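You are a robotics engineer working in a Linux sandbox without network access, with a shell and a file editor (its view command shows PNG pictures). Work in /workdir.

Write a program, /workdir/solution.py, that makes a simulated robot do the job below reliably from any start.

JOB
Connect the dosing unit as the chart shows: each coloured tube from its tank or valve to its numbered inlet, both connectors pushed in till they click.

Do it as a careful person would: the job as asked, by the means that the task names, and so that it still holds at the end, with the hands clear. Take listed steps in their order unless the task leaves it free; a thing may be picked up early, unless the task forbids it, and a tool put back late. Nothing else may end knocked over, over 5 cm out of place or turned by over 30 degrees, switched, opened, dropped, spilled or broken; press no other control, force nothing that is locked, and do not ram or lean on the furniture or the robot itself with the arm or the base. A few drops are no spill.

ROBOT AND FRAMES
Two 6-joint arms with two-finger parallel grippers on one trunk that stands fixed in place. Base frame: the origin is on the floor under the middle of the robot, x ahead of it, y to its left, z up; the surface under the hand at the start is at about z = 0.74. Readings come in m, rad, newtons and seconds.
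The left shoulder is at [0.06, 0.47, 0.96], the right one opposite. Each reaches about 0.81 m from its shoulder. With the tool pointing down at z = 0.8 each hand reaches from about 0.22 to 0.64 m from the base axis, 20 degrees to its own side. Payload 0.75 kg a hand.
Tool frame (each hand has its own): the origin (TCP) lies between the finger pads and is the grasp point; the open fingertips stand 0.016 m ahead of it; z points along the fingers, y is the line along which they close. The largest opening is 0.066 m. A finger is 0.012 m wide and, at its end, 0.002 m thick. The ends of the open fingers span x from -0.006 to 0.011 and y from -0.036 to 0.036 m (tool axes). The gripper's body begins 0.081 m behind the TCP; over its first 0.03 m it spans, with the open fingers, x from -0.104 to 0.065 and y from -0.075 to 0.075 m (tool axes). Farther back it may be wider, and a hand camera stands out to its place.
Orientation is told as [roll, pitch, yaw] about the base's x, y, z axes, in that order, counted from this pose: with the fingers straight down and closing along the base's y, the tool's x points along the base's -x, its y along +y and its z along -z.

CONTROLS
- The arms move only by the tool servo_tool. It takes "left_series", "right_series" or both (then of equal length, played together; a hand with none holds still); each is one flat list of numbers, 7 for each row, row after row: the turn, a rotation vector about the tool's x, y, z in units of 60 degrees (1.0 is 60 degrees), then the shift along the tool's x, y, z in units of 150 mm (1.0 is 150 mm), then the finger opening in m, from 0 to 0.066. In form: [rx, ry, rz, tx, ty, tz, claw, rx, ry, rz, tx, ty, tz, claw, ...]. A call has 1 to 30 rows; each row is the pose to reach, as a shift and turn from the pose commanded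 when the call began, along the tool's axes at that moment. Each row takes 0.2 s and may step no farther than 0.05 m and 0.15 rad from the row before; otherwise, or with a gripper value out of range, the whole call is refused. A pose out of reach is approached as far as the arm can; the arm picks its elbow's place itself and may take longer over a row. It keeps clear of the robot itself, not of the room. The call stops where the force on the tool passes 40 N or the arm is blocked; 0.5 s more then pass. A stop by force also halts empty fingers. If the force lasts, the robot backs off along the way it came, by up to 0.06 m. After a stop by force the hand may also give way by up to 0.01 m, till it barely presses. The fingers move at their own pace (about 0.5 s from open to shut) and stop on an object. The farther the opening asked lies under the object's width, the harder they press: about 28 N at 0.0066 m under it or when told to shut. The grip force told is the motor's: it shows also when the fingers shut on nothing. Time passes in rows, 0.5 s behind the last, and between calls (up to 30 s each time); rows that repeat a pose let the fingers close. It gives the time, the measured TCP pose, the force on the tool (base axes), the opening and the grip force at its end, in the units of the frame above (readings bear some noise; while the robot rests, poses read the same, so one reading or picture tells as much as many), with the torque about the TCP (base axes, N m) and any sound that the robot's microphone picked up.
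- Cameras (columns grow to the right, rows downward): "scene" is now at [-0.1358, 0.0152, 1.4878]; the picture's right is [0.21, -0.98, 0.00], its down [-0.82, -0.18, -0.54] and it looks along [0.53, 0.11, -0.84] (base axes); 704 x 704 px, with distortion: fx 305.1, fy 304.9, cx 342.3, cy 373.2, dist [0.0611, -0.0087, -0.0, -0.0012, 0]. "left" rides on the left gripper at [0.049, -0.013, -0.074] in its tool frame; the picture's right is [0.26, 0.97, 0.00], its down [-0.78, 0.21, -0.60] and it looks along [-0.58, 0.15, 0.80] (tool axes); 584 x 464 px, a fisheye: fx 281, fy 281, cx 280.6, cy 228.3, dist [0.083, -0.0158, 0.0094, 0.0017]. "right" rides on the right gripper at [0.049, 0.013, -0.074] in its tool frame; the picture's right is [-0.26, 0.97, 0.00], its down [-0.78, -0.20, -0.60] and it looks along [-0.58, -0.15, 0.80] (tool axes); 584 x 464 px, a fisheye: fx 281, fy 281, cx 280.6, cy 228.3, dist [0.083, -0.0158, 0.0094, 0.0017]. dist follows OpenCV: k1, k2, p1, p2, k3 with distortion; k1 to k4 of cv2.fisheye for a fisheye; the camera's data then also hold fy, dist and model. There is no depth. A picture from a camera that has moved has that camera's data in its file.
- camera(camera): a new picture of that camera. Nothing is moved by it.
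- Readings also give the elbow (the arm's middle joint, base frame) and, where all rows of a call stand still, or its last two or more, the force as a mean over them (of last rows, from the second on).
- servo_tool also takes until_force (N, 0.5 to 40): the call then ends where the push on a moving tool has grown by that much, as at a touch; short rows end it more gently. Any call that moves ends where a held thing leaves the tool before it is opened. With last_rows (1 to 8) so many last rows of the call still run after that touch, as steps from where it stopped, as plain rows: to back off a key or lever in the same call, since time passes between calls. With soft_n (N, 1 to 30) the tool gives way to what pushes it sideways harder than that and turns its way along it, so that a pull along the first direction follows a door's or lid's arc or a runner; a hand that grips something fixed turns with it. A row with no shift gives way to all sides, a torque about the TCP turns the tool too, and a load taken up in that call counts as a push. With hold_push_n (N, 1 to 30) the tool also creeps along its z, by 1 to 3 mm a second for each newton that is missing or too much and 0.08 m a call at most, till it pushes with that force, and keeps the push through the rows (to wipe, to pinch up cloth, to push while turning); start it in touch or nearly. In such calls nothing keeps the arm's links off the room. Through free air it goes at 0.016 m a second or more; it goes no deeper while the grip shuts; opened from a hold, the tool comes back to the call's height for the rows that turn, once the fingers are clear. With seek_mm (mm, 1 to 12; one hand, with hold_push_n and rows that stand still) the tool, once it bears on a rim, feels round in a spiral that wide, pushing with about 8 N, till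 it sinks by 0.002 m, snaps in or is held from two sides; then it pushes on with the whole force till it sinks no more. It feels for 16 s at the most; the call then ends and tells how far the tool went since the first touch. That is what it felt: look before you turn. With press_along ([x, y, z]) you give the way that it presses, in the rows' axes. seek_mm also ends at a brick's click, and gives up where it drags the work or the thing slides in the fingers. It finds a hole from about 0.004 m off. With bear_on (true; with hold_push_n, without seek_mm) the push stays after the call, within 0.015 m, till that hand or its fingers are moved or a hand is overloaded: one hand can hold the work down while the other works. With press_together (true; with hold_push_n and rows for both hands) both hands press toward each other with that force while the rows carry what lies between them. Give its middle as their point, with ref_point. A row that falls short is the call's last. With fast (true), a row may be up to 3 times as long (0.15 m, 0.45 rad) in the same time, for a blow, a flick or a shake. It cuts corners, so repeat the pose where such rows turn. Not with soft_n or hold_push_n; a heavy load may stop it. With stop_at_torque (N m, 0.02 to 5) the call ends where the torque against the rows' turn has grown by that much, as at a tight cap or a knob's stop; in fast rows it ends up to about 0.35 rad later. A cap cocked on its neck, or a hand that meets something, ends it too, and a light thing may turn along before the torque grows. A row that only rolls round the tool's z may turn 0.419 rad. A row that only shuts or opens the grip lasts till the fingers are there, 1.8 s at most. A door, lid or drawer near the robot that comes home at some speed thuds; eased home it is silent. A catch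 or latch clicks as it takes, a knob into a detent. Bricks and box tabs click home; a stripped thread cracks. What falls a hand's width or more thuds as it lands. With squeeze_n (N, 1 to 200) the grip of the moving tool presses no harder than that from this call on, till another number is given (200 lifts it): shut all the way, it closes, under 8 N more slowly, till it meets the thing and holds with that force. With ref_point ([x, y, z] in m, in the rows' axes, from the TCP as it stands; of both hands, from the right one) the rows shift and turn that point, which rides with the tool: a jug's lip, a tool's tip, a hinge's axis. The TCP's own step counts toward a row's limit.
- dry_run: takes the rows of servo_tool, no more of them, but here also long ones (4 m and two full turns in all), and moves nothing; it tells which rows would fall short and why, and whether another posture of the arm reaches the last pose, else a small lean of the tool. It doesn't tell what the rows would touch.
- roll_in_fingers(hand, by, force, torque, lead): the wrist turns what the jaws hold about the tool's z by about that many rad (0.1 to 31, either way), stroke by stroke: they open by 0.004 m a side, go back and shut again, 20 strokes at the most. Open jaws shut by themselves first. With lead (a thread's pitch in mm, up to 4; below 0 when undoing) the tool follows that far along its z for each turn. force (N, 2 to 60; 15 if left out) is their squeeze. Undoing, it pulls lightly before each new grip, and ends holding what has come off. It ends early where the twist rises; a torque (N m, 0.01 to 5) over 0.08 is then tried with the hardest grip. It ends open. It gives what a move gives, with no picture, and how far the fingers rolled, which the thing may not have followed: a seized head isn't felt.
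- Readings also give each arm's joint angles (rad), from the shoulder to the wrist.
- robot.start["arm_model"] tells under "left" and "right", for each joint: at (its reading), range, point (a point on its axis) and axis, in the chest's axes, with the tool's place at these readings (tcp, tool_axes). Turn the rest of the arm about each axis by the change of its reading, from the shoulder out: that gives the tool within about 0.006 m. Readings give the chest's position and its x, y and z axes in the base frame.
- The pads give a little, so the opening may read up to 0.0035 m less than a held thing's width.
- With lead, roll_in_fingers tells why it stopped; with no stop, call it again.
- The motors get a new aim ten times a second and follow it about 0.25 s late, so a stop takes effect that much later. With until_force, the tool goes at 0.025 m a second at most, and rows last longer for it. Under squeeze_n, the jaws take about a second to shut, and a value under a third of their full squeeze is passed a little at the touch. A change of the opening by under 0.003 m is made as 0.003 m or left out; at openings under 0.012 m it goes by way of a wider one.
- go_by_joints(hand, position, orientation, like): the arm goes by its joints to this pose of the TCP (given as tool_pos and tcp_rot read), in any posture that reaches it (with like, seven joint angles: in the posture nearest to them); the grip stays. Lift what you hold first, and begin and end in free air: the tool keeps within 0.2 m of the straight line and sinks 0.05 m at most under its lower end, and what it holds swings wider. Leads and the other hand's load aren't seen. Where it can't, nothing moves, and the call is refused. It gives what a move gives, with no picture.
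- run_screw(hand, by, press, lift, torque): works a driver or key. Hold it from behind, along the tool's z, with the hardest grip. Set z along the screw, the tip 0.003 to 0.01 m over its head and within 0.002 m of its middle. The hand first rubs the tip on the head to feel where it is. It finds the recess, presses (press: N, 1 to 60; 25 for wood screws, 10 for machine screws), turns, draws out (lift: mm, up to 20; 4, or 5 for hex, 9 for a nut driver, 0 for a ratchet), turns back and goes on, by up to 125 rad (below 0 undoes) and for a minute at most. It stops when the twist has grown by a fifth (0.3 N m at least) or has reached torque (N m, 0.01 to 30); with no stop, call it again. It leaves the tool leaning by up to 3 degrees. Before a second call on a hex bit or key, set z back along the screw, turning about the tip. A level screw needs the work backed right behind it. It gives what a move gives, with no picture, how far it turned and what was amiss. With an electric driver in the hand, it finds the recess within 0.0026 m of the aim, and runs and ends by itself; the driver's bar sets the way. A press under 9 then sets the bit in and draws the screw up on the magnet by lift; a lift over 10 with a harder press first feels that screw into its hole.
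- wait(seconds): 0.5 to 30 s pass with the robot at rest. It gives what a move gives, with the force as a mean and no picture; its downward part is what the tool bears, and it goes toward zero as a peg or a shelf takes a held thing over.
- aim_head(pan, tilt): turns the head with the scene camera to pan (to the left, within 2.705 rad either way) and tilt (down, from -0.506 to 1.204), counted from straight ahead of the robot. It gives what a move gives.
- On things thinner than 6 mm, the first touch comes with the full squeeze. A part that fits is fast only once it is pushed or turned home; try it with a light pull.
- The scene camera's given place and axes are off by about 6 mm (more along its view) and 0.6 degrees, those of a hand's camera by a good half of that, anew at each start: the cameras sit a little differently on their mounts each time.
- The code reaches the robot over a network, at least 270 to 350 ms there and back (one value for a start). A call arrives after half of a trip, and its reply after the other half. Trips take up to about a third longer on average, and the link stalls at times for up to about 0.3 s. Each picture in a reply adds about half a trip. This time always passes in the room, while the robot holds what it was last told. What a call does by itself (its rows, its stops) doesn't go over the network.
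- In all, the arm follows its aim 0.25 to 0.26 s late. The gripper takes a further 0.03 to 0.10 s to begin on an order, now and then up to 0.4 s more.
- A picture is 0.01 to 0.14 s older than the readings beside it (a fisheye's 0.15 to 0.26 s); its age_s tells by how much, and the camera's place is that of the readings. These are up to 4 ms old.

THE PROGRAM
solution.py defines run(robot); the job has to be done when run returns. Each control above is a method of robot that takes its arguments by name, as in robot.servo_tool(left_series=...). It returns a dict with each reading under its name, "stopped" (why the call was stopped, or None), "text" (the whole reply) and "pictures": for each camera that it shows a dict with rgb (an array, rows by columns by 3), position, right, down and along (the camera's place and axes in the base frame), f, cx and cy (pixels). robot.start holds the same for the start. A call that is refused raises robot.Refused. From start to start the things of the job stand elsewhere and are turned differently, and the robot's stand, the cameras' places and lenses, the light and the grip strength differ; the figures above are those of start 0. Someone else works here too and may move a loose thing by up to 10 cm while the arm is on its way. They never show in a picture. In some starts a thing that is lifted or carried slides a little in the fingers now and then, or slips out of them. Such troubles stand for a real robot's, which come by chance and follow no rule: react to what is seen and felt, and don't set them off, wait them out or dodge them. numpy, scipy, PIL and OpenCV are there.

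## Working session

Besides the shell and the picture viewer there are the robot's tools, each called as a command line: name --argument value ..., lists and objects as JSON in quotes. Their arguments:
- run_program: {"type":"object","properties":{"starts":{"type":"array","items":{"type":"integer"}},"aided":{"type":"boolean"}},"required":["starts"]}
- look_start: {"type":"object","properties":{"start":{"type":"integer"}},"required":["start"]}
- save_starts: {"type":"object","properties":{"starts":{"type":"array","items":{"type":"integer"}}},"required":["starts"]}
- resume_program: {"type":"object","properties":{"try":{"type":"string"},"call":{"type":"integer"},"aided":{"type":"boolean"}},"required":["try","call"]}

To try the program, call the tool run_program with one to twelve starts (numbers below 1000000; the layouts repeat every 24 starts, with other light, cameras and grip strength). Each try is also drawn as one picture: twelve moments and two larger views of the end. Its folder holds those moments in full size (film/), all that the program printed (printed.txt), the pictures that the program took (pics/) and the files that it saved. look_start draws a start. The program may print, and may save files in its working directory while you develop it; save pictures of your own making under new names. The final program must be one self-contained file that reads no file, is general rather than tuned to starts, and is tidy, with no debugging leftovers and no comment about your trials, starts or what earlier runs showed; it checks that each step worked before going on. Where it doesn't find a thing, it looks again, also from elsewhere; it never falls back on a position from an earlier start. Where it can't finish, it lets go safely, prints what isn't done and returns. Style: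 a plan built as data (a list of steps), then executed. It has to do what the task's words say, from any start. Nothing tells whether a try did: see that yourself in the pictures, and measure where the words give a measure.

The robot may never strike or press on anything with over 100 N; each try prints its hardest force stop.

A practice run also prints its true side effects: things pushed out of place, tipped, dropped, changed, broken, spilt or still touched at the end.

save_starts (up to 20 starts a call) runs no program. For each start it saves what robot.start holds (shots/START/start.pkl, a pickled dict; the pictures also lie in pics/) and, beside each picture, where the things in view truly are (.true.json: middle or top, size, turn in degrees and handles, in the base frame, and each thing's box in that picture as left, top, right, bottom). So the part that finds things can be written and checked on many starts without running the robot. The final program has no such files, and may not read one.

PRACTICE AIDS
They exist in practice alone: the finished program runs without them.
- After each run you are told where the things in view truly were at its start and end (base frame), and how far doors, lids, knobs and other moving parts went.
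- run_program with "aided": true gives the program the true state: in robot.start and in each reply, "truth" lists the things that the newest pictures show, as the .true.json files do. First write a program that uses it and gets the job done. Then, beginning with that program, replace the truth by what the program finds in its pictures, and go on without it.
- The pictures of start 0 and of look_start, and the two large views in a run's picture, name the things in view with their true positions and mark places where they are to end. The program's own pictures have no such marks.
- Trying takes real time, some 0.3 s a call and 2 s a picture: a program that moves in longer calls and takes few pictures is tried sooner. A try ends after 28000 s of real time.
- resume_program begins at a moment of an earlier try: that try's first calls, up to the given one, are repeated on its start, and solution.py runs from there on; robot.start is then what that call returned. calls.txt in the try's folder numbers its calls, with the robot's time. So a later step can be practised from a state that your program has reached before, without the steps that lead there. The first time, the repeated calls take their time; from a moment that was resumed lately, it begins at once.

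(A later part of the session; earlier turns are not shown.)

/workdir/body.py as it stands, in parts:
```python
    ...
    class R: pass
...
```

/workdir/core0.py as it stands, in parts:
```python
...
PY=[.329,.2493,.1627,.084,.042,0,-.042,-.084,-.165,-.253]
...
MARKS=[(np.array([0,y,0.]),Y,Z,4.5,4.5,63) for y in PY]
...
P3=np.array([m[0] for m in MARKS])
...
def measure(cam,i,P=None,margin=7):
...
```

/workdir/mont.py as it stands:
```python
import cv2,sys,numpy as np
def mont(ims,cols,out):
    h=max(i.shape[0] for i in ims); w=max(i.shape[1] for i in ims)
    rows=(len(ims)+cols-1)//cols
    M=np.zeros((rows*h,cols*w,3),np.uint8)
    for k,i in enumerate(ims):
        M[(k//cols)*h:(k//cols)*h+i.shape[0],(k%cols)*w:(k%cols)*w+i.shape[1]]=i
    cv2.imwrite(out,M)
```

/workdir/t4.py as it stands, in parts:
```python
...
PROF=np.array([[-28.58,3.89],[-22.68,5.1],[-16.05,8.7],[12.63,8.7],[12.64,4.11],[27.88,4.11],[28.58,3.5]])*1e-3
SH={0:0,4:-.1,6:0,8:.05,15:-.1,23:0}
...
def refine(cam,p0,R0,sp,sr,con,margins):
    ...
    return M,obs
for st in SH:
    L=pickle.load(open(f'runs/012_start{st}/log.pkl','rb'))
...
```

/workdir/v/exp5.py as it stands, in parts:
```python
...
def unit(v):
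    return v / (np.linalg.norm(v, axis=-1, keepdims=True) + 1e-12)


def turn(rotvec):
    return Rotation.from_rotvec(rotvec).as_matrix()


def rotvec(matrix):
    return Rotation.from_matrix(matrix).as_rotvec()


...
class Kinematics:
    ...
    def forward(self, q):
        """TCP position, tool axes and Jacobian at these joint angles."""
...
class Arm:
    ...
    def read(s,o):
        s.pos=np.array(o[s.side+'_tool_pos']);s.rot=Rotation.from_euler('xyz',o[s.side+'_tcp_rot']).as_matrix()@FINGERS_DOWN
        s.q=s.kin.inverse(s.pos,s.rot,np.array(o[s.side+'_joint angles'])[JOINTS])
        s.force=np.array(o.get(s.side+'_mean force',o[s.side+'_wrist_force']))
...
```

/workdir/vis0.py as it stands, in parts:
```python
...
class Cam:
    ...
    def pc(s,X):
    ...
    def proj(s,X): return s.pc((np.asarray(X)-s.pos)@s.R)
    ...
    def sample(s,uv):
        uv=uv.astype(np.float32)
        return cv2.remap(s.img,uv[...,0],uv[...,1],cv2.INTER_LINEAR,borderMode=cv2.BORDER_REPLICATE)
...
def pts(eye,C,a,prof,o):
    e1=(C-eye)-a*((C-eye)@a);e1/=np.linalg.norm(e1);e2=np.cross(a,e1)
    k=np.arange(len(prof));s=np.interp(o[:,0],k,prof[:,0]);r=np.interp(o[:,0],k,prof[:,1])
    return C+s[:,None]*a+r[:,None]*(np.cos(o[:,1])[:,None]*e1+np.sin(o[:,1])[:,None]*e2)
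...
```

```bash
cd /workdir && cat > t5.py <<'E'
exec(open('t4.py').read().split("for st in SH:")[0])
CAMS,CON,ORG=pickle.load(open('t4.pkl','rb'))
STS=list(CON)
TR={st:np.array([c[0] for c in CON[st]]) for st in STS}
def setmarks():
    for i in range(len(MARKS)): MARKS[i]=(P3[i].copy(),)+MARKS[i][1:]
for it in range(4):
    cams=[c for c in CAMS if len(c.M)>=6]
    P0=[(c.pos.copy(),c.R.copy()) for c in cams];L0=P3.copy();C0={st:list(CON[st]) for st in STS}
    nL=72;nC=len(STS)*33
    def f(x,sp=False):
        P3[:]=L0+x[:nL].reshape(-1,3);r=[];dep=[]
        r.append(np.r_[P3[:10,0],P3[:10,2],P3[3:8,1]-PY[3:8],P3[10:15,0]]/1e-4*.3);dep.append(list(range(nL)))
        for s,st in enumerate(STS):
            b=nL+33*s;y=x[b:b+30].reshape(10,3);off=x[b+30:b+33]
            CON[st]=[(np.r_[C[:2]+q[:2],TR[st][0,2]+off[2]],turn(Z*q[2])@a) for (C,a),q in zip(C0[st],y)]
            r.append(np.r_[((np.array([c[0] for c in CON[st]])-TR[st]-off)[:,:2]/3e-4).ravel()*.2,off/.003*.2,y[:,2]]);dep.append(list(range(b,b+33)))
        for k,c in enumerate(cams):
            b=nL+nC+6*k;c.pos=P0[k][0]+x[b:b+3];c.R=turn(x[b+3:b+6])@P0[k][1];own=list(range(b,b+6));s=STS.index(c.st)
            for i,m in c.M.items(): r.append((c.proj(P3[i])-m[0])*(1 if i<20 else .3));dep.append(own+[3*i,3*i+1,3*i+2])
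            for j,o,n,e in c.obs: r.append(.15*((c.proj(pts(c.pos,*CON[c.st][j],PROF,o))-e)*n).sum(1));dep.append(own+[nL+33*s+3*j+t for t in range(3)]+[nL+33*s+32])
        if sp:
            S=lil_matrix((sum(map(len,r)),len(x)));i=0
            for a,d in zip(r,dep): S[i:i+len(a),d]=1;i+=len(a)
            return S
        return np.concatenate(r)
    x0=np.zeros(nL+nC+6*len(cams));S=f(x0,True).tocsc()
    from scipy.optimize._numdiff import approx_derivative,group_columns
    import scipy.sparse as sp,scipy.sparse.linalg as sl
    g=group_columns(S);x=x0
    for k in range(3):
        r=f(x);J=approx_derivative(f,x,sparsity=(S,g),method='2-point',abs_step=1e-6);w=1/(1+(r/.4)**2)
        H=(J.T@sp.diags(w)@J).toarray();x=x-np.linalg.solve(H+np.eye(len(x))*100,J.T@(w*r))
    r=f(x);print(it,len(cams),np.median(np.abs(r)),[x[nL+33*s+30:nL+33*s+33]*1e3 for s in range(6)]);setmarks()
    for st in STS:
        for side in('left','right'):
            cs=[c for c in CAMS if c.st==st and c.pose[0]==side]
            sc=[sum(len(o[1]) for o in c.obs)/60+len(c.M) for c in cs];b=cs[int(np.argmax(sc))];d,D=b.pos-b.nom[0],b.R@b.nom[1].T
            for c in cs:
                if len(c.M)<6 or not c.obs: c.pos=c.nom[0]+d;c.R=D@c.nom[1]
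                c.M,c.obs=refine(c,c.nom[0]+d,D@c.nom[1],.003,.02,CON[st],(10,7,6,5,5))
print(P3*1e3)
for i in range(24):
    a=np.array([c.M[i][1:] for c in CAMS if i in c.M]);e=np.array([c.proj(P3[i])-c.M[i][0] for c in CAMS if i in c.M])
    print(i,len(a),np.percentile(a,10,axis=0),np.median(a,0),np.percentile(a,90,axis=0),'err',np.median(np.abs(e)).round(2))
for c in CAMS: print(c.st,c.pose[0],len(c.M),len(c.obs),(c.pos-c.nom[0])*1e3,np.degrees(rotvec(c.R@c.nom[1].T)))
pickle.dump((CAMS,CON,ORG,P3),open('t5.pkl','wb'))
E
time python3 t5.py
```

```text
0 60 0.02781878107458624 [array([-0.23, -0.12,  0.21]), array([-0.24, -0.11,  0.44]), array([-0.38,  0.01,  0.16]), array([-0.62, -0.21,  0.46]), array([-0.27, -0.14,  0.28]), array([-0.19,  0.08,  0.49])]
1 60 0.026660765300504936 [array([-0.24, -0.12,  0.22]), array([-0.13, -0.11,  0.28]), array([-0.38,  0.01,  0.14]), array([-0.6 , -0.24,  0.43]), array([-0.32, -0.12,  0.35]), array([-0.22,  0.12,  0.52])]
2 58 0.026839024863411793 [array([-0.2 , -0.09,  0.2 ]), array([-0.21, -0.11,  0.47]), array([-0.39,  0.03,  0.15]), array([-0.57, -0.24,  0.41]), array([-0.29, -0.13,  0.33]), array([-0.16,  0.13,  0.43])]
3 58 0.026790307209755435 [array([-0.23, -0.08,  0.22]), array([-0.21, -0.08,  0.45]), array([-0.37,  0.02,  0.13]), array([-0.57, -0.25,  0.4 ]), array([-0.29, -0.13,  0.33]), array([-0.17,  0.13,  0.44])]
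[[  -0.02  329.59   -0.03]
 [   0.01  249.84   -0.01]
 [  -0.02  162.9     0.  ]
 [  -0.03   83.97    0.  ]
 [  -0.05   41.99    0.01]
 [  -0.03    0.01    0.01]
 [  -0.03  -41.99    0.01]
 [  -0.06  -83.99    0.01]
 [  -0.02 -165.06    0.  ]
 [   0.   -252.23   -0.  ]
 [   0.04   83.16  -27.5 ]
 [   0.06   41.73  -27.91]
 [   0.05   -0.33  -27.84]
 [   0.07  -42.52  -27.65]
 [   0.06  -83.88  -27.63]
 [  20.35   83.     25.98]
 [  19.74   41.72   25.97]
 [  19.49   -0.43   26.03]
 [  19.91  -42.54   25.97]
 [  19.76  -83.8    26.01]
 [  95.96  249.45   28.36]
 [  96.41  162.81   29.53]
 [  96.61 -165.07   28.64]
 [  94.29 -251.47   28.66]]
0 30 [43.27  1.94  1.99  0.22  0.91] [48.94  2.06  2.04  0.33  0.93] [51.82  2.32  2.14  0.46  0.95] err 0.05
1 37 [60.68  2.37  2.39  0.22  0.92] [69.99  2.48  2.47  0.31  0.95] [73.19  2.53  2.51  0.45  0.97] err 0.04
2 39 [60.66  2.37  2.37  0.22  0.91] [70.86  2.48  2.47  0.28  0.96] [73.54  2.55  2.5   0.42  0.97] err 0.03
3 39 [68.54  2.45  2.44  0.22  0.93] [71.5   2.48  2.46  0.25  0.97] [75.52  2.53  2.52  0.34  0.98] err 0.03
4 40 [69.18  2.45  2.43  0.21  0.94] [71.83  2.49  2.46  0.24  0.97] [75.    2.52  2.5   0.29  0.98] err 0.02
5 42 [67.63  2.44  2.41  0.21  0.93] [71.73  2.48  2.46  0.24  0.97] [74.73  2.52  2.5   0.33  0.99] err 0.03
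6 44 [62.33  2.4   2.41  0.22  0.92] [71.32  2.48  2.47  0.24  0.96] [74.38  2.51  2.5   0.39  0.98] err 0.02
7 43 [60.4   2.44  2.37  0.21  0.92] [71.74  2.48  2.47  0.26  0.96] [75.2   2.53  2.5   0.43  0.98] err 0.03
8 44 [62.53  2.43  2.36  0.23  0.92] [70.12  2.49  2.47  0.3   0.95] [74.59  2.53  2.51  0.49  0.97] err 0.03
9 41 [58.7   2.43  2.34  0.22  0.92] [69.53  2.49  2.45  0.32  0.95] [74.5   2.55  2.5   0.51  0.97] err 0.03
10 19 [107.8    1.79   6.18   0.25   0.71] [117.91   1.89   6.4    0.34   0.77] [127.69   2.07   6.76   0.46   0.87] err 0.09
11 16 [161.89   2.96   6.68   0.25   0.71] [174.52   3.07   6.94   0.31   0.78] [189.62   3.23   7.09   0.46   0.87] err 0.08
12 19 [159.1    2.98   6.19   0.24   0.67] [177.39   3.08   6.51   0.32   0.81] [189.98   3.2    6.66   0.46   0.89] err 0.11
13 21 [162.07   2.98   5.53   0.24   0.64] [185.86   3.05   5.95   0.34   0.8 ] [195.18   3.19   6.43   0.47   0.87] err 0.11
14 22 [162.79   3.02   6.1    0.24   0.68] [192.91   3.16   6.56   0.33   0.78] [199.46   3.28   6.79   0.47   0.88] err 0.1
15 28 [145.25   1.92   7.71   0.21   0.91] [163.6    2.07   7.86   0.25   0.93] [173.38   2.13   7.94   0.33   0.97] err 0.04
16 30 [214.1    3.71   8.47   0.21   0.91] [238.39   3.81   8.62   0.24   0.93] [261.86   3.88   8.7    0.28   0.97] err 0.04
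17 25 [214.75   3.75   8.1    0.21   0.9 ] [251.63   3.85   8.16   0.23   0.94] [266.38   3.9    8.25   0.29   0.98] err 0.05
18 25 [232.83   3.68   7.19   0.22   0.92] [261.8    3.78   7.38   0.24   0.93] [275.99   3.84   7.5    0.32   0.99] err 0.04
19 28 [200.75   3.85   7.94   0.22   0.9 ] [268.29   4.     8.13   0.26   0.93] [286.53   4.06   8.24   0.33   0.97] err 0.04
20 16 [293.84   7.69   3.37   0.29   0.69] [334.69   8.13   3.56   0.37   0.77] [441.63   8.78   5.84   0.39   0.89] err 0.33
21 26 [315.88   7.67   3.45   0.29   0.72] [426.02   8.06   5.16   0.35   0.9 ] [487.78   8.49   6.05   0.41   0.93] err 0.25
22 24 [270.96   7.6    3.3    0.3    0.77] [328.29   8.12   3.46   0.36   0.85] [502.39   8.61   6.1    0.41   0.93] err 0.56
23 19 [264.19   7.62   3.17   0.28   0.78] [299.82   8.28   3.36   0.37   0.83] [334.12   8.72   3.54   0.43   0.9 ] err 0.54
0 left 17 0 [ 3.6   4.84 -2.19] [-1.93  1.6   2.49]
0 left 17 5 [ 3.39  5.98 -2.42] [-1.9   1.36  2.55]
0 left 13 4 [ 5.48  5.35 -2.26] [-1.92  1.75  2.58]
0 left 8 2 [ 1.79  6.4  -2.06] [-1.78  1.23  2.42]
0 left 4 3 [ 4.84  3.42 -3.76] [-2.07  1.1   2.69]
0 left 8 4 [ 1.57  4.53 -2.3 ] [-1.74  0.83  3.03]
0 left 11 0 [ 4.    4.51 -2.66] [-2.08  1.48  2.43]
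0 right 10 0 [-2.39 -1.38 -1.27] [-3.51 -3.3   4.83]
0 right 12 5 [-4.15  1.32  0.89] [-3.4  -2.52  4.95]
0 right 14 3 [-7.37  1.62 -2.27] [-3.32 -2.92  5.08]
0 right 10 3 [-5.8   3.27  0.75] [-3.31 -2.02  4.63]
0 right 2 2 [-0.9  -1.06 -0.68] [-3.45 -2.85  5.19]
0 right 7 4 [-2.95 -0.28  1.19] [-3.55 -1.75  5.47]
0 right 4 0 [-4.77  0.67 -1.97] [-4.13 -3.62  4.31]
4 left 3 0 [-4.23  0.77 -1.18] [-0.13 -2.13 -2.51]
4 left 13 0 [-4.35 -6.76 -0.44] [-0.54 -1.54 -1.6 ]
4 left 16 1 [-6.91 -7.78 -0.13] [-0.58 -1.05 -1.75]
4 left 7 0 [-4.09 -6.66  0.08] [-0.33 -1.64 -1.41]
4 left 3 3 [-2.02 -4.45 -1.12] [ 0.59 -1.55 -1.22]
4 left 3 1 [-2.96 -6.09 -1.82] [ 0.13 -1.65 -1.52]
4 left 0 0 [-6.91 -7.78 -0.13] [-0.58 -1.05 -1.75]
4 right 14 1 [ 7.28 -6.15 -1.62] [ 0.7   4.39 -2.91]
4 right 14 4 [ 12.79 -11.33  -3.01] [-0.23  3.69 -3.91]
4 right 7 2 [ 18.63 -11.53  -2.1 ] [-0.26  2.88 -4.43]
4 right 8 3 [ 11.9  -13.4   -3.84] [-0.22  4.07 -3.44]
4 right 0 0 [ 12.79 -11.33  -3.01] [-0.23  3.69 -3.91]
4 right 10 2 [ 8.48 -8.34 -2.17] [ 0.92  3.7  -3.75]
4 right 0 0 [ 12.79 -11.33  -3.01] [-0.23  3.69 -3.91]
6 left 10 0 [ 8.91 -0.53 -1.46] [0.34 1.45 2.11]
6 left 13 0 [10.31 -0.14 -0.96] [-0.06  0.29  2.27]
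6 left 10 0 [10.38 -1.2  -1.24] [-0.12  0.56  2.17]
6 left 7 0 [10.84  1.93 -0.22] [ 0.25 -0.41  2.4 ]
6 left 0 0 [10.42 -0.13 -0.82] [-0.07  0.34  2.27]
6 left 5 1 [ 8.39 -0.33 -2.59] [0.25 1.15 2.03]
6 left 0 0 [10.42 -0.13 -0.82] [-0.07  0.34  2.27]
6 right 11 1 [-6.82 -4.57  5.13] [-2.14  0.91 -0.73]
6 right 11 3 [-5.71 -2.88  1.24] [-2.37  0.1  -1.46]
6 right 12 1 [-3.83 -3.77  0.05] [-2.29 -0.07 -1.58]
6 right 8 3 [-4.8   2.27  0.8 ] [-2.38  0.47 -1.38]
6 right 3 0 [-9.62 -5.06  4.  ] [-1.4   1.04 -0.43]
6 right 7 0 [-7.55 -2.74  3.1 ] [-2.05  0.78 -0.82]
6 right 7 0 [-8.48 -5.2   4.53] [-1.83  0.95 -0.5 ]
8 left 13 0 [-1.01 -3.25  4.13] [-2.37 -0.02  2.13]
8 left 17 6 [-3.92 -4.09  3.89] [-3.    0.16  1.48]
8 left 12 6 [-4.98 -3.22  5.09] [-2.99  1.4   1.19]
8 left 13 4 [-2.98 -4.02  4.6 ] [-2.89 -0.4   1.55]
8 left 2 4 [-6.7   0.99 -0.29] [-1.96 -1.7   1.6 ]
8 left 12 5 [-1.3  -3.76  4.02] [-2.34 -0.2   2.04]
8 left 10 0 [ 0.09 -2.93  3.55] [-2.17 -0.21  2.25]
8 right 4 0 [-0.35 -0.74  3.27] [-1.04  0.38  3.07]
8 right 16 4 [ 1.16 -1.76  3.02] [-1.95  1.1   2.54]
8 right 16 2 [ 2.42 -3.06  2.69] [-1.94 -0.19  2.22]
8 right 8 2 [ 0.11 -1.41  2.19] [-1.69  2.19  2.64]
8 right 2 2 [ 1.61 -1.21  4.81] [-0.93 -0.42  2.59]
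8 right 6 0 [ 4.5  -0.04  1.15] [-0.93  0.8   3.21]
8 right 3 0 [-0.08 -0.96  3.53] [-0.58  0.25  2.99]
15 left 12 0 [-5.63 -0.19  4.64] [-0.91 -0.01 -1.37]
15 left 15 5 [-7.77 -0.32  3.25] [-0.5   0.53 -1.57]
15 left 16 3 [-7.33  0.49  4.44] [-0.46  0.23 -1.35]
15 left 5 3 [-6.84 -2.95  2.5 ] [-0.55  0.99 -1.68]
15 left 0 0 [-7.77 -0.32  3.25] [-0.5   0.53 -1.57]
15 left 4 3 [-6.64 -0.91  4.  ] [-0.87 -0.29 -1.29]
15 left 12 0 [-5.3  -0.38  4.79] [-0.88 -0.36 -1.22]
15 right 16 1 [-1.86  5.94  0.28] [ 0.46 -0.52 -1.48]
15 right 16 4 [-1.25  6.55  0.64] [ 0.94 -0.42 -1.19]
15 right 8 4 [-3.11  7.1   1.28] [ 0.92  0.17 -0.98]
15 right 9 3 [-0.05  6.24  0.27] [ 0.75 -1.18 -1.29]
15 right 8 3 [-2.38  4.23  0.37] [ 0.33  0.28 -1.2 ]
15 right 11 3 [-1.09  6.22 -0.18] [ 0.37 -0.52 -1.32]
15 right 13 0 [-1.58  5.45  1.18] [ 0.31 -0.26 -1.55]
23 left 12 1 [-4.33 -1.25  0.76] [-3.61  0.21 -0.09]
23 left 13 3 [-6.12 -0.08  0.44] [-3.04  1.6  -0.44]
23 left 11 2 [-5.12  0.53  3.09] [-3.02  1.43 -0.23]
23 left 9 2 [-6.69 -0.05 -0.15] [-3.07  2.08 -0.68]
23 left 1 0 [-6.75 -0.92 -0.27] [-3.03  2.34 -1.29]
23 left 6 2 [-2.93 -0.13  2.04] [-3.47  0.23  0.31]
23 left 1 0 [-6.93 -1.07 -0.47] [-3.23  4.11 -1.98]
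23 right 4 0 [ 6.37 -1.52 -3.39] [-1.89  0.53  2.92]
23 right 13 2 [ 8.73 -3.51 -2.36] [-2.6  0.6  2.3]
23 right 16 2 [10.05 -2.48 -2.33] [-2.6  -0.41  2.08]
23 right 8 2 [ 7.56 -6.59 -2.04] [-2.33  1.89  2.28]
23 right 0 0 [10.05 -2.48 -2.33] [-2.6  -0.41  2.08]
23 right 5 3 [ 7.49 -2.61 -3.13] [-1.87  1.21  2.77]
23 right 0 0 [10.05 -2.48 -2.33] [-2.6  -0.41  2.08]
real	0m54.875s
user	0m54.155s
sys	0m0.674s
```

```bash
cd /workdir
cat > t6.py <<'E'
from core0 import *
from scipy.optimize import least_squares
np.set_printoptions(precision=2,suppress=True,linewidth=200)
CAMS,CON,ORG,P3=pickle.load(open('t5.pkl','rb'))
for model in ('rigid','tool','joint','joint+tool'):
  tot=[]
  for st in CON:
    s=pickle.load(open(f'runs/012_start{st}/log.pkl','rb'))[0]
    for side in('left','right'):
        kin=Kinematics(s['arm_model'][side],np.array(s['chest position']),np.array(s['chest axes']))
        cs=[c for c in CAMS if c.st==st and c.pose[0]==side and len(c.M)>=6]
        def f(x,show=False):
            r=[]
            for c in cs:
                _,p,R,q,w=c.pose;p=p-ORG[st];mp=R.T@(c.nom[0]-p);mR=R.T@c.nom[1]
                p,R,_=kin.forward(q+x[:6]);p=p-ORG[st]
                R=turn(x[15:18])@R;p=p+x[12:15]
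                cp=p+R@(mp+x[6:9]);cR=R@turn(x[9:12])@mR
                r.append(np.r_[(c.pos-cp)*1e3,np.degrees(rotvec(c.R@cR.T))*3])
            if show: return np.array(r)/[1,1,1,3,3,3]
            sg={'rigid':[1e-6]*6+[.003]*3+[.005]*3+[.02]*3+[.1]*3,'tool':[1e-6]*6+[.02]*3+[.1]*3+[.001]*3+[1e-6]*3,'joint':[.05]*6+[.003]*3+[.005]*3+[.0005]*3+[1e-6]*3,'joint+tool':[.02]*6+[.01]*3+[.05]*3+[.0005]*3+[1e-6]*3}[model]
            return np.r_[np.ravel(r),x/sg*.5]
        r=least_squares(f,np.zeros(18),x_scale=.01);e=f(r.x,True);tot+=list(e)
        if model.startswith('joint'): print(st,side,len(cs),'dq',np.degrees(r.x[:6]),'m',r.x[6:9]*1e3,np.degrees(r.x[9:12]),'res',e.std(0))
  print(model,np.sqrt((np.array(tot)**2).mean(0)))
E
python3 t6.py
```

```text
rigid [1.63 0.87 1.07 0.21 0.41 0.27]
tool [1.57 0.8  0.88 0.59 0.78 0.42]
0 left 6 dq [-0.69 -0.21  0.09  1.81 -0.12  1.23] m [0.44 5.5  3.24] [ 0.08  0.24 -0.06] res [0.69 0.6  0.31 0.12 0.11 0.08]
0 right 5 dq [ 1.16  0.11  0.07 -3.43 -0.28 -2.58] m [ 0.97  0.22 -1.63] [ 0.4  -0.19 -0.03] res [0.7  0.31 0.89 0.04 0.22 0.05]
4 left 3 dq [ 1.08 -0.13 -0.02 -1.48 -0.82  0.8 ] m [ 1.17 -0.01  1.96] [-0.06 -0.19 -0.01] res [0.09 0.07 0.12 0.05 0.09 0.03]
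4 right 5 dq [-2.13  0.31 -0.31  4.03  2.17 -1.39] m [-3.73  1.27  2.73] [-0.42  0.42 -0.03] res [0.27 0.72 0.32 0.17 0.14 0.07]
6 left 4 dq [-0.39  0.64 -0.93 -0.54  1.54  1.81] m [-2.65 -1.    2.63] [ 0.24  0.59 -0.  ] res [0.71 0.77 0.55 0.22 0.15 0.07]
6 right 6 dq [-0.45  0.6  -0.79 -0.02  2.17 -0.58] m [ 6.9   1.33 -8.07] [ 0.4  -0.15  0.  ] res [0.28 0.3  0.43 0.07 0.13 0.03]
8 left 6 dq [ 0.38 -0.32  0.29  0.24 -1.48  3.  ] m [-0.71  2.59 -2.32] [-0.21  0.33 -0.05] res [0.33 0.23 0.29 0.05 0.11 0.03]
8 right 4 dq [ 0.02  0.24 -0.16  1.26  0.12 -4.01] m [-5.91  1.03 -1.76] [ 0.02  0.07 -0.06] res [0.68 0.65 0.88 0.11 0.07 0.19]
15 left 4 dq [-0.01 -0.23  0.37  1.14 -1.12 -1.67] m [ 1.73 -0.68 -5.84] [ 0.11 -0.08  0.02] res [0.19 0.35 0.39 0.03 0.05 0.06]
15 right 7 dq [ 0.42  0.21 -0.33 -0.71 -0.03  2.3 ] m [ 1.23  1.95 -0.39] [ 0.23 -0.01  0.01] res [0.36 0.32 0.3  0.03 0.08 0.04]
23 left 5 dq [-0.26 -0.84  1.03  3.11 -2.66 -0.99] m [0.53 2.35 0.34] [ 0.09 -0.15 -0.01] res [0.43 0.61 0.48 0.04 0.2  0.06]
23 right 3 dq [-0.47  0.1  -0.15  0.48  0.62 -4.01] m [-4.89  2.48  5.01] [ 0.06  0.21 -0.07] res [0.07 0.25 0.15 0.09 0.09 0.02]
joint [0.47 0.48 0.48 0.1  0.14 0.07]
0 left 6 dq [-0.67 -0.22  0.05  1.76 -0.09  0.11] m [0.4  4.73 3.52] [ 0.09  0.3  -1.23] res [0.69 0.57 0.3  0.13 0.11 0.09]
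0 right 5 dq [ 1.13  0.08  0.09 -3.3  -0.38 -0.38] m [ 1.49 -1.8  -1.59] [ 0.52 -0.26 -2.34] res [0.7  0.29 0.89 0.05 0.21 0.05]
4 left 3 dq [ 1.05 -0.2   0.04 -1.33 -0.96  0.1 ] m [ 1.08 -0.5   2.31] [-0.19 -0.32 -0.59] res [0.11 0.05 0.17 0.03 0.04 0.05]
4 right 5 dq [-2.09  0.31 -0.3   3.86  2.24 -0.12] m [-3.67  0.44  2.74] [-0.52  0.53 -1.15] res [0.26 0.72 0.33 0.2  0.09 0.09]
6 left 4 dq [-0.36  0.62 -0.93 -0.67  1.6   0.34] m [-3.04 -2.24  2.8 ] [ 0.3   0.72 -1.57] res [0.71 0.73 0.49 0.26 0.12 0.1 ]
6 right 6 dq [-0.5   0.61 -0.76  0.01  2.05 -0.13] m [ 7.19  0.97 -8.46] [ 0.48 -0.16 -0.5 ] res [0.3  0.23 0.43 0.07 0.12 0.03]
8 left 6 dq [ 0.38 -0.33  0.26  0.2  -1.49  0.41] m [-1.11  0.55 -2.3 ] [-0.24  0.4  -2.66] res [0.32 0.22 0.28 0.05 0.11 0.03]
8 right 4 dq [ 0.05  0.26 -0.09  1.22  0.06 -0.58] m [-5.88 -1.4  -2.02] [ 0.02  0.06 -3.4 ] res [0.63 0.69 0.88 0.1  0.06 0.2 ]
15 left 4 dq [-0.09 -0.14  0.38  1.02 -1.14 -0.25] m [ 2.22 -0.01 -6.72] [ 0.23 -0.08  1.39] res [0.18 0.43 0.28 0.02 0.06 0.04]
15 right 7 dq [ 0.42  0.2  -0.32 -0.7  -0.04  0.39] m [ 0.76  3.61 -0.36] [ 0.26 -0.01  1.9 ] res [0.36 0.32 0.31 0.03 0.08 0.05]
23 left 5 dq [-0.25 -0.8   0.97  3.07 -2.54 -0.11] m [0.73 3.15 0.32] [ 0.18 -0.15  0.84] res [0.43 0.6  0.48 0.04 0.2  0.06]
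23 right 3 dq [-0.38 -0.01 -0.01  0.43  0.49 -0.55] m [-4.62 -0.21  5.75] [ 0.23  0.24 -3.43] res [0.16 0.2  0.11 0.1  0.06 0.02]
joint+tool [0.47 0.48 0.47 0.11 0.13 0.08]
```

```bash
cd /workdir
cat > t7.py <<'E'
from core0 import *
from mont import mont
CAMS,CON,ORG,P3=pickle.load(open('t5.pkl','rb'))
ims=[]
for side in('left','right'):
  for st in CON:
    cs=[c for c in CAMS if c.st==st and c.pose[0]==side and c.pose[4]>.06]
    m=np.max([c.rgb for c in cs],0)
    ims.append(cv2.rotate(m[...,::-1],cv2.ROTATE_180)[100:350,60:560])
mont(ims,3,'v/a.png')
E
python3 t7.py
```

```text
(no output)
```

View /workdir/v/a.png

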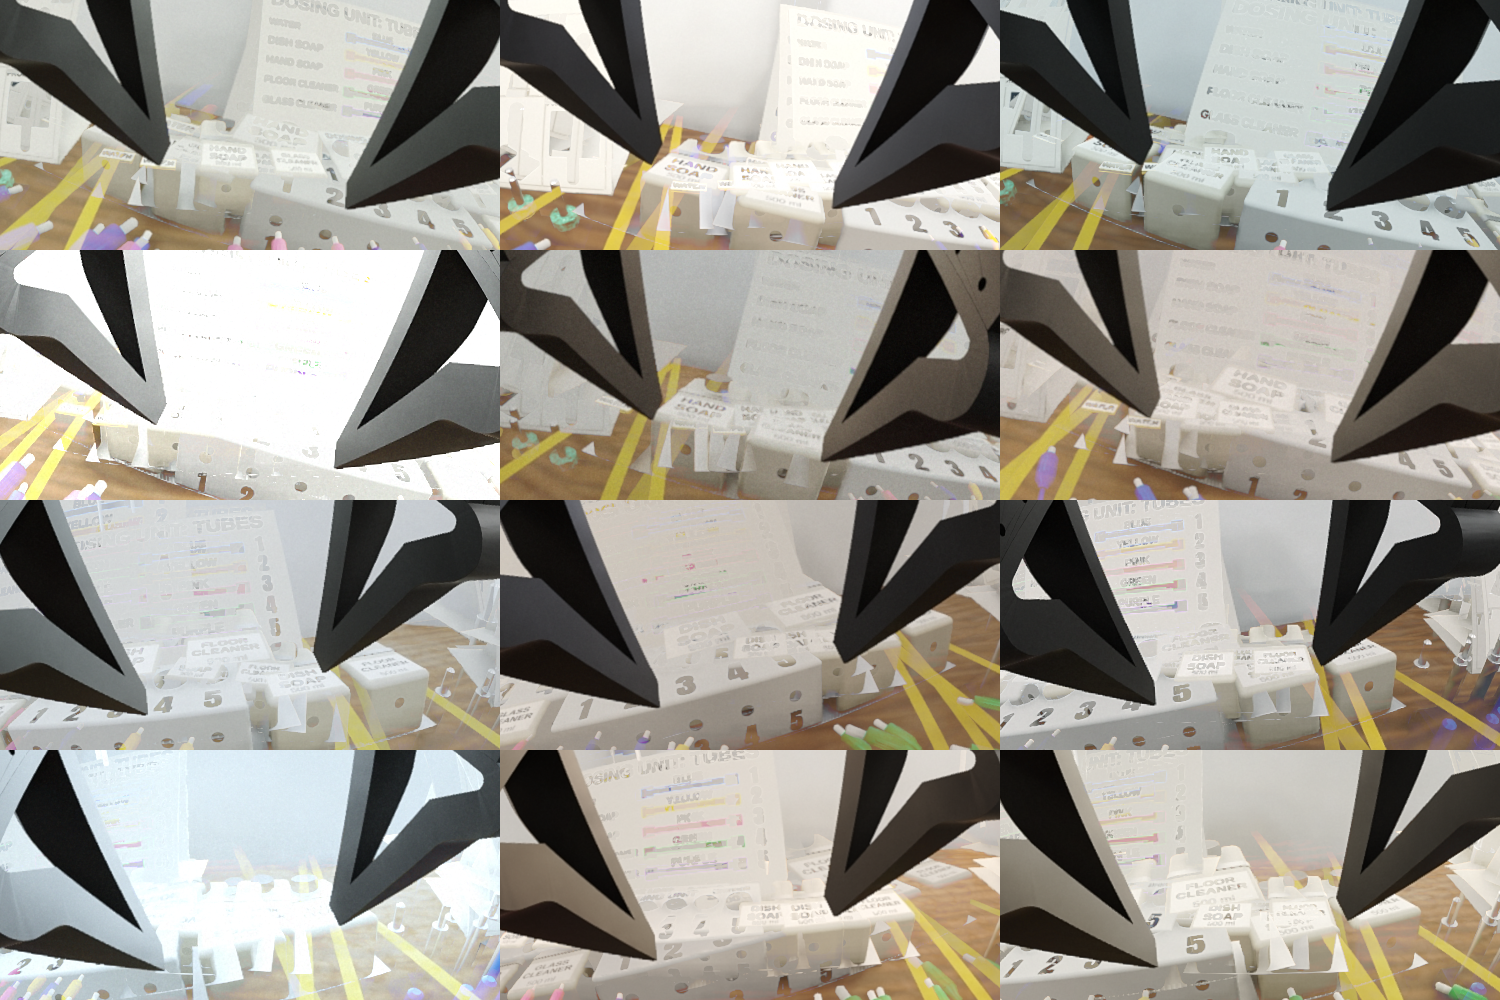

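```bash
cd /workdir && cat > t8.py <<'E'
from core0 import *
from mont import mont
import copy
CAMS,CON,ORG,P3=pickle.load(open('t5.pkl','rb'))
M={(0,'left'):[0.44,5.5,3.24],(0,'right'):[.97,.22,-1.63],(15,'right'):[1.23,1.95,-.39],(8,'left'):[-.71,2.59,-2.32]}
ims=[]
for (st,side),m in M.items():
    cs=[c for c in CAMS if c.st==st and c.pose[0]==side and c.pose[4]>.06]
    c=copy.copy(cs[0]);c.img=np.max([c.img for c in cs],0)
    _,p,R,q,w=c.pose;c.pos=R.T@(c.nom[0]-p+ORG[st])+np.array(m)*1e-3;c.R=R.T@c.nom[1]
    for sg in(-1,1):
        z,x=np.mgrid[-.08:.03:.00025,-.06:.04:.00025]
        im=(c.sample(c.proj(np.stack([x,x*0+sg*.033,z],-1)))[...,::-1]/255)**.6*255
        im=im.astype(np.uint8).copy()
        for v in np.arange(-.08,.03,.02): cv2.line(im,(0,int((v+.08)/.00025)),(400,int((v+.08)/.00025)),(0,0,255) if abs(v)<1e-6 else (0,160,0),1)
        for v in np.arange(-.06,.04,.02): cv2.line(im,(int((v+.06)/.00025),0),(int((v+.06)/.00025),440),(0,0,255) if abs(v)<1e-6 else (0,160,0),1)
        ims.append(im)
mont(ims,4,'v/a.png')
E
python3 t8.py
```

```text
(no output)
```

View /workdir/v/a.png

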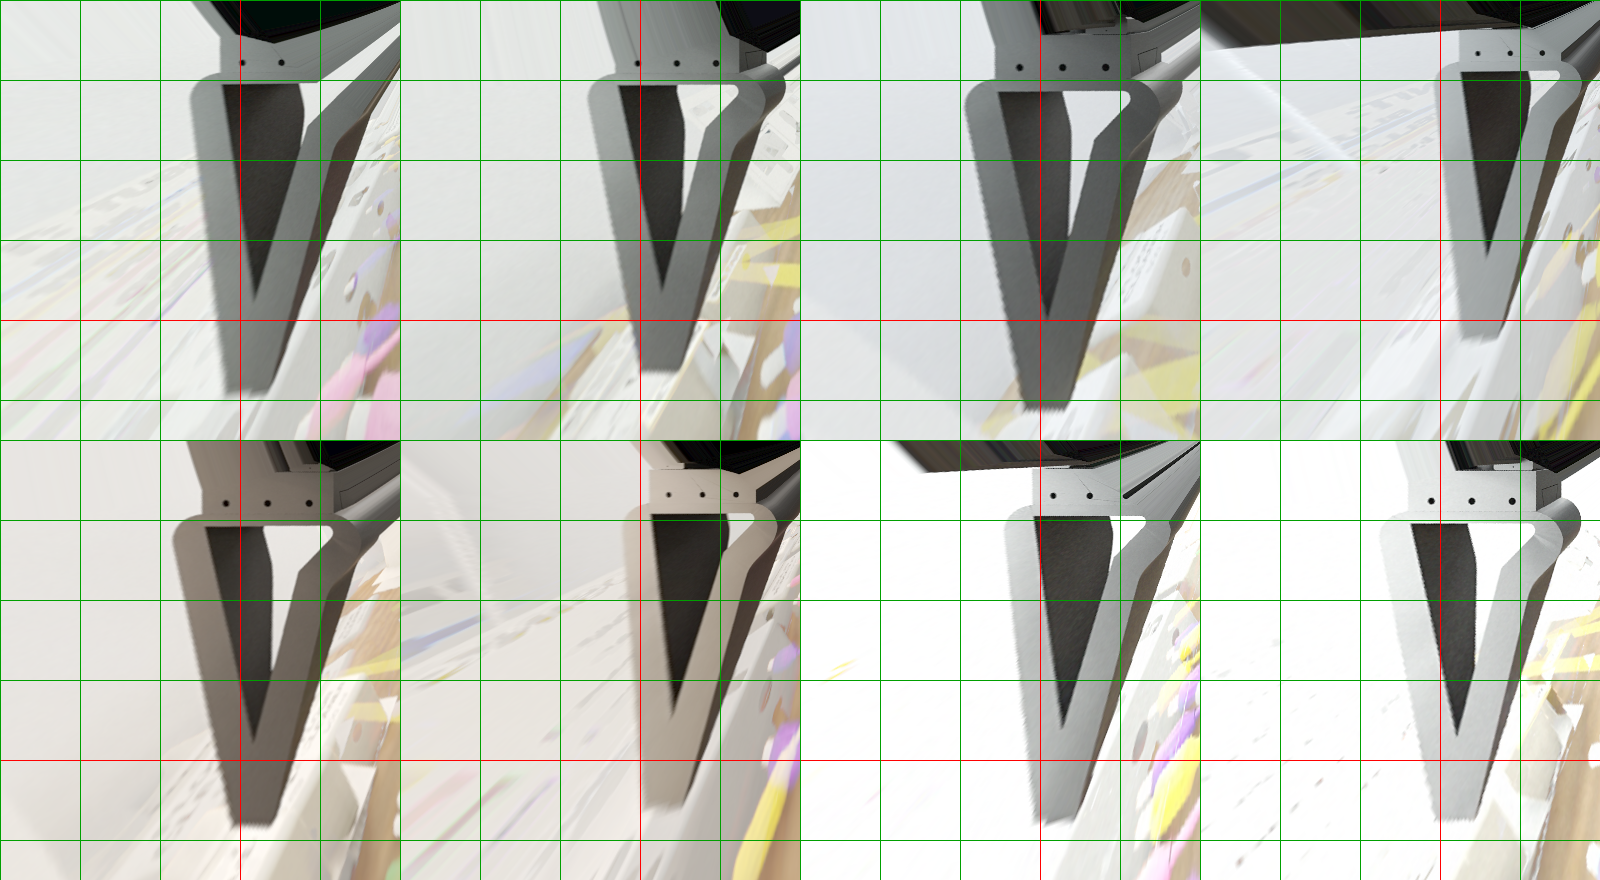

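```bash
cd /workdir && cat > t9.py <<'E'
from core0 import *
from mont import mont
import copy,itertools
from scipy.optimize import least_squares
np.set_printoptions(precision=2,suppress=True,linewidth=200)
CAMS,CON,ORG,P3=pickle.load(open('t5.pkl','rb'))
T6=[[0.44,5.5,3.24],[.97,.22,-1.63],[1.17,0,1.96],[-3.73,1.27,2.73],[-2.65,-1,2.63],[6.9,1.33,-8.07],[-.71,2.59,-2.32],[-5.91,1.03,-1.76],[1.73,-.68,-5.84],[1.23,1.95,-.39],[.53,2.35,.34],[-4.89,2.48,5.01]]
# front top, front tip, rear tip, rear outer tip, rear outer top  (x, y beyond the pad, z) mm
F=np.array([[-11.5,0,-40],[-2.5,0,16],[8.5,0,16],[8.5,2,16],[17,12,-20]],float)
SEG=[(0,1,14),(1,2,4),(3,4,12)]
def model(F,w):
    P=[];T=[];S=[]
    for sg in(-1,1):
        G=(F*1e-3+[0,w/2,0])*[1,sg,1]
        for a,b,n in SEG:
            t=np.linspace(.12,.88,n)[:,None];P+=list(G[a]*(1-t)+G[b]*t);T+=[unit(G[b]-G[a])]*n;S+=[sg]*n
    return np.array(P),np.array(T),np.array(S)
def normals(c,F,w):
    P,T,S=model(F,w);uv=c.proj(P);t=unit(c.proj(P+T*1e-4)-uv)
    return uv,np.stack([t[:,1],-t[:,0]],1)*S[:,None]
def edge(c,uv,n,rng):
    t=np.arange(-rng-2,rng+2.01,.5);S=c.sample(uv[:,None]+n[:,None]*t[None,:,None]).max(2)
    g=ndimage.gaussian_filter1d(S,1.5,axis=1,order=1);j=g[:,4:-4].argmax(1)+4
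    W=S[np.arange(len(uv))[:,None],j[:,None]+np.arange(-4,5)];d=W[:,-1]-W[:,0]
    return uv+n*(t[j]-2+.5*(((W[:,-1:]-W)/(d[:,None]+1e-6)).sum(1)-.5))[:,None],d>25
G=[];k=0
for st in CON:
  for side in('left','right'):
    al=[c for c in CAMS if c.st==st and c.pose[0]==side];cs=[c for c in al if c.pose[4]>.06]
    c=copy.copy(cs[0]);c.img=np.max([c.img for c in cs],0)
    _,p,R,q,w=c.pose;p0=R.T@(c.nom[0]-p+ORG[st]);R0=R.T@c.nom[1];c.pos=p0;c.R=R0
    uv,n=normals(c,F,.066);P=model(F,.066)[0]
    d=np.array(list(itertools.product(np.arange(-.012,.0121,.001),repeat=3)))
    U=c.pc((P[None]-p0-d[:,None])@R0)
    s=(c.sample(U+2.5*n).max(2)-c.sample(U-2.5*n).max(2)).clip(-50,50).sum(1);print(st,side,d[s.argmax()]*1e3,T6[k],s.max()/60)
    v=[(c,.066)]
    for a in (al[2],al[3],al[4]): v.append((copy.copy(a),a.pose[4]))
    G.append(dict(v=v,p0=p0,R0=R0,x=np.r_[d[s.argmax()],0,0,0],t6=np.array(T6[k])*1e-3));k+=1
def setc(g,x):
    for c,w in g['v']: c.pos=g['p0']+x[:3];c.R=turn(x[3:])@g['R0']
free=[(0,0),(0,1),(1,0),(2,0),(3,0),(3,1),(4,0),(4,1)]
for rng in (8,6,4,3,2,2):
    for g in G:
        setc(g,g['x']);g['o']=[]
        for c,w in g['v']:
            uv,n=normals(c,F,w);e,ok=edge(c,uv,n,rng)
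            if w<.06: ok&=np.tile(np.r_[np.zeros(18),np.ones(12)],2)>0 if w<.02 else ok
            g['o'].append((e,n,ok))
    F0=F.copy()
    def f(x):
        global F
        F=F0.copy()
        for (i,j),v in zip(free,x): F[i,j]+=v*1e3
        r=[]
        for k,g in enumerate(G):
            y=x[8+6*k:14+6*k];setc(g,y);r+=[(y[:3]-g['t6'])/.0015*.3,y[3:]/.006*.3]
            for (c,w),(e,n,ok) in zip(g['v'],g['o']): r.append(((c.proj(model(F,w)[0])-e)*n).sum(1)[ok]*(1 if w>.06 else .5))
        return np.concatenate(r)
    r=least_squares(f,np.r_[np.zeros(8),np.ravel([g['x'] for g in G])],loss='cauchy',f_scale=max(.5,rng/5),x_scale=1e-3,max_nfev=10);res=f(r.x)
    for k,g in enumerate(G): g['x']=r.x[8+6*k:14+6*k]
    print(F.tolist(),np.median(np.abs(res)))
ims=[]
for g in G:
    print(g['x'][:3]*1e3,g['t6']*1e3,np.degrees(g['x'][3:]),[np.median(np.abs(((c.proj(model(F,w)[0])-e)*n).sum(1)[ok])).round(2) for (c,w),(e,n,ok) in zip(g['v'],g['o'])])
for g in G[:2]:
  for c,w in g['v'][:3]:
    im=c.img[...,::-1].astype(np.uint8).copy()
    for q in c.proj(model(F,w)[0]): cv2.circle(im,(int(q[0]+.5),int(q[1]+.5)),1,(0,0,255),-1)
    ims.append(cv2.rotate(im,cv2.ROTATE_180))
mont(ims,3,'v/a.png')
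E
python3 t9.py
```

```text
0 left [0. 5. 4.] [0.44, 5.5, 3.24] 50.0
0 right [ 0. -3.  0.] [0.97, 0.22, -1.63] 49.35817
4 left [1. 1. 2.] [1.17, 0, 1.96] 47.264484
4 right [0. 1. 5.] [-3.73, 1.27, 2.73] 48.07889
6 left [-2. -1.  6.] [-2.65, -1, 2.63] 46.75321
6 right [ 8. -1. -9.] [6.9, 1.33, -8.07] 49.223957
8 left [-1.  3.  0.] [-0.71, 2.59, -2.32] 47.95773
8 right [-5. -1.  8.] [-5.91, 1.03, -1.76] 44.54798
15 left [ 2. -1. -5.] [1.73, -0.68, -5.84] 46.99251
15 right [0. 0. 2.] [1.23, 1.95, -0.39] 46.42663
23 left [-1.  1.  3.] [0.53, 2.35, 0.34] 48.360516
23 right [-3.  2.  5.] [-4.89, 2.48, 5.01] 43.68864
[[-19.787575448880204, 4.70562448621716, -40.0], [-1.3130872849404147, 0.0, 16.0], [8.508744502940603, 0.0, 16.0], [8.35395345551825, 2.1741470561905873, 16.0], [16.05957741346686, 16.21527456118089, -20.0]] 0.132293427049768
[[-23.07890296903001, 5.848578817483779, -40.0], [-2.2364027802508417, 0.0, 16.0], [6.41056064355689, 0.0, 16.0], [7.419567817438739, 2.132549020503286, 16.0], [14.637392571456708, 17.817507501891143, -20.0]] 0.12324907916139358
[[-22.902875279914404, 5.7858446448503225, -40.0], [-2.208651836007788, 0.0, 16.0], [5.237743552261021, 0.0, 16.0], [7.437926843570522, 2.1631124581756693, 16.0], [14.675574793636516, 17.83500124049459, -20.0]] 0.10705194714156926
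[[-22.637112183313576, 5.676373891869456, -40.0], [-2.1712214602902438, 0.0, 16.0], [4.625335797383797, 0.0, 16.0], [7.504083550960063, 2.1233888664374776, 16.0], [14.752315193096358, 17.75716418309309, -20.0]] 0.089176470423009
[[-22.570866765483046, 5.653636979539079, -40.0], [-2.1450114642893396, 0.0, 16.0], [4.852863006284712, 0.0, 16.0], [7.541365438829366, 2.0955456122511706, 16.0], [14.769632583099122, 17.790124005986893, -20.0]] 0.08583844956450408
[[-22.562140980244653, 5.640928539341188, -40.0], [-2.157856162697183, 0.0, 16.0], [6.365412578829013, 0.0, 16.0], [7.507515980393405, 2.145652111406266, 16.0], [14.762816759330976, 17.75637374824593, -20.0]] 0.08402143184603396
[-0.23  4.5   4.02] [0.44 5.5  3.24] [-0.11 -0.02  0.24] [np.float64(0.08), np.float64(0.12), np.float64(0.13), np.float64(0.18)]
[-0.35 -2.31 -1.83] [ 0.97  0.22 -1.63] [ 0.2  -0.03  0.01] [np.float64(0.12), np.float64(0.12), np.float64(0.26), np.float64(0.16)]
[ 0.74 -0.69  2.21] [1.17 0.   1.96] [-0.21 -0.24 -0.15] [np.float64(0.07), np.float64(0.12), np.float64(0.3), np.float64(0.17)]
[-0.4   1.68  4.7 ] [-3.73  1.27  2.73] [ 0.01 -0.   -0.34] [np.float64(0.08), np.float64(0.11), np.float64(0.12), np.float64(0.12)]
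[-1.81 -2.26  4.27] [-2.65 -1.    2.63] [ 0.07 -0.11  0.02] [np.float64(0.09), np.float64(0.11), np.float64(0.15), np.float64(0.2)]
[ 7.96  1.05 -9.75] [ 6.9   1.33 -8.07] [0.51 0.08 0.17] [np.float64(0.09), np.float64(0.14), np.float64(0.22), np.float64(0.29)]
[-1.86  1.81 -1.65] [-0.71  2.59 -2.32] [-0.32  0.22 -0.19] [np.float64(0.16), np.float64(0.18), np.float64(0.13), np.float64(0.17)]
[-3.49  2.59 -0.89] [-5.91  1.03 -1.76] [-0.02  0.11  0.14] [np.float64(0.16), np.float64(0.53), np.float64(0.33), np.float64(0.45)]
[ 1.86 -2.08 -5.14] [ 1.73 -0.68 -5.84] [-0.27  0.11 -0.08] [np.float64(0.09), np.float64(0.1), np.float64(0.08), np.float64(0.2)]
[0.08 2.1  0.39] [ 1.23  1.95 -0.39] [0.23 0.07 0.47] [np.float64(0.07), np.float64(0.13), np.float64(0.16), np.float64(0.14)]
[-1.03 -0.16  1.54] [0.53 2.35 0.34] [-0.16  0.1  -0.  ] [np.float64(0.08), np.float64(0.13), np.float64(0.13), np.float64(0.14)]
[-4.03  2.12  5.56] [-4.89  2.48  5.01] [-0.06  0.04 -0.16] [np.float64(0.1), np.float64(0.14), np.float64(0.17), np.float64(0.13)]
```

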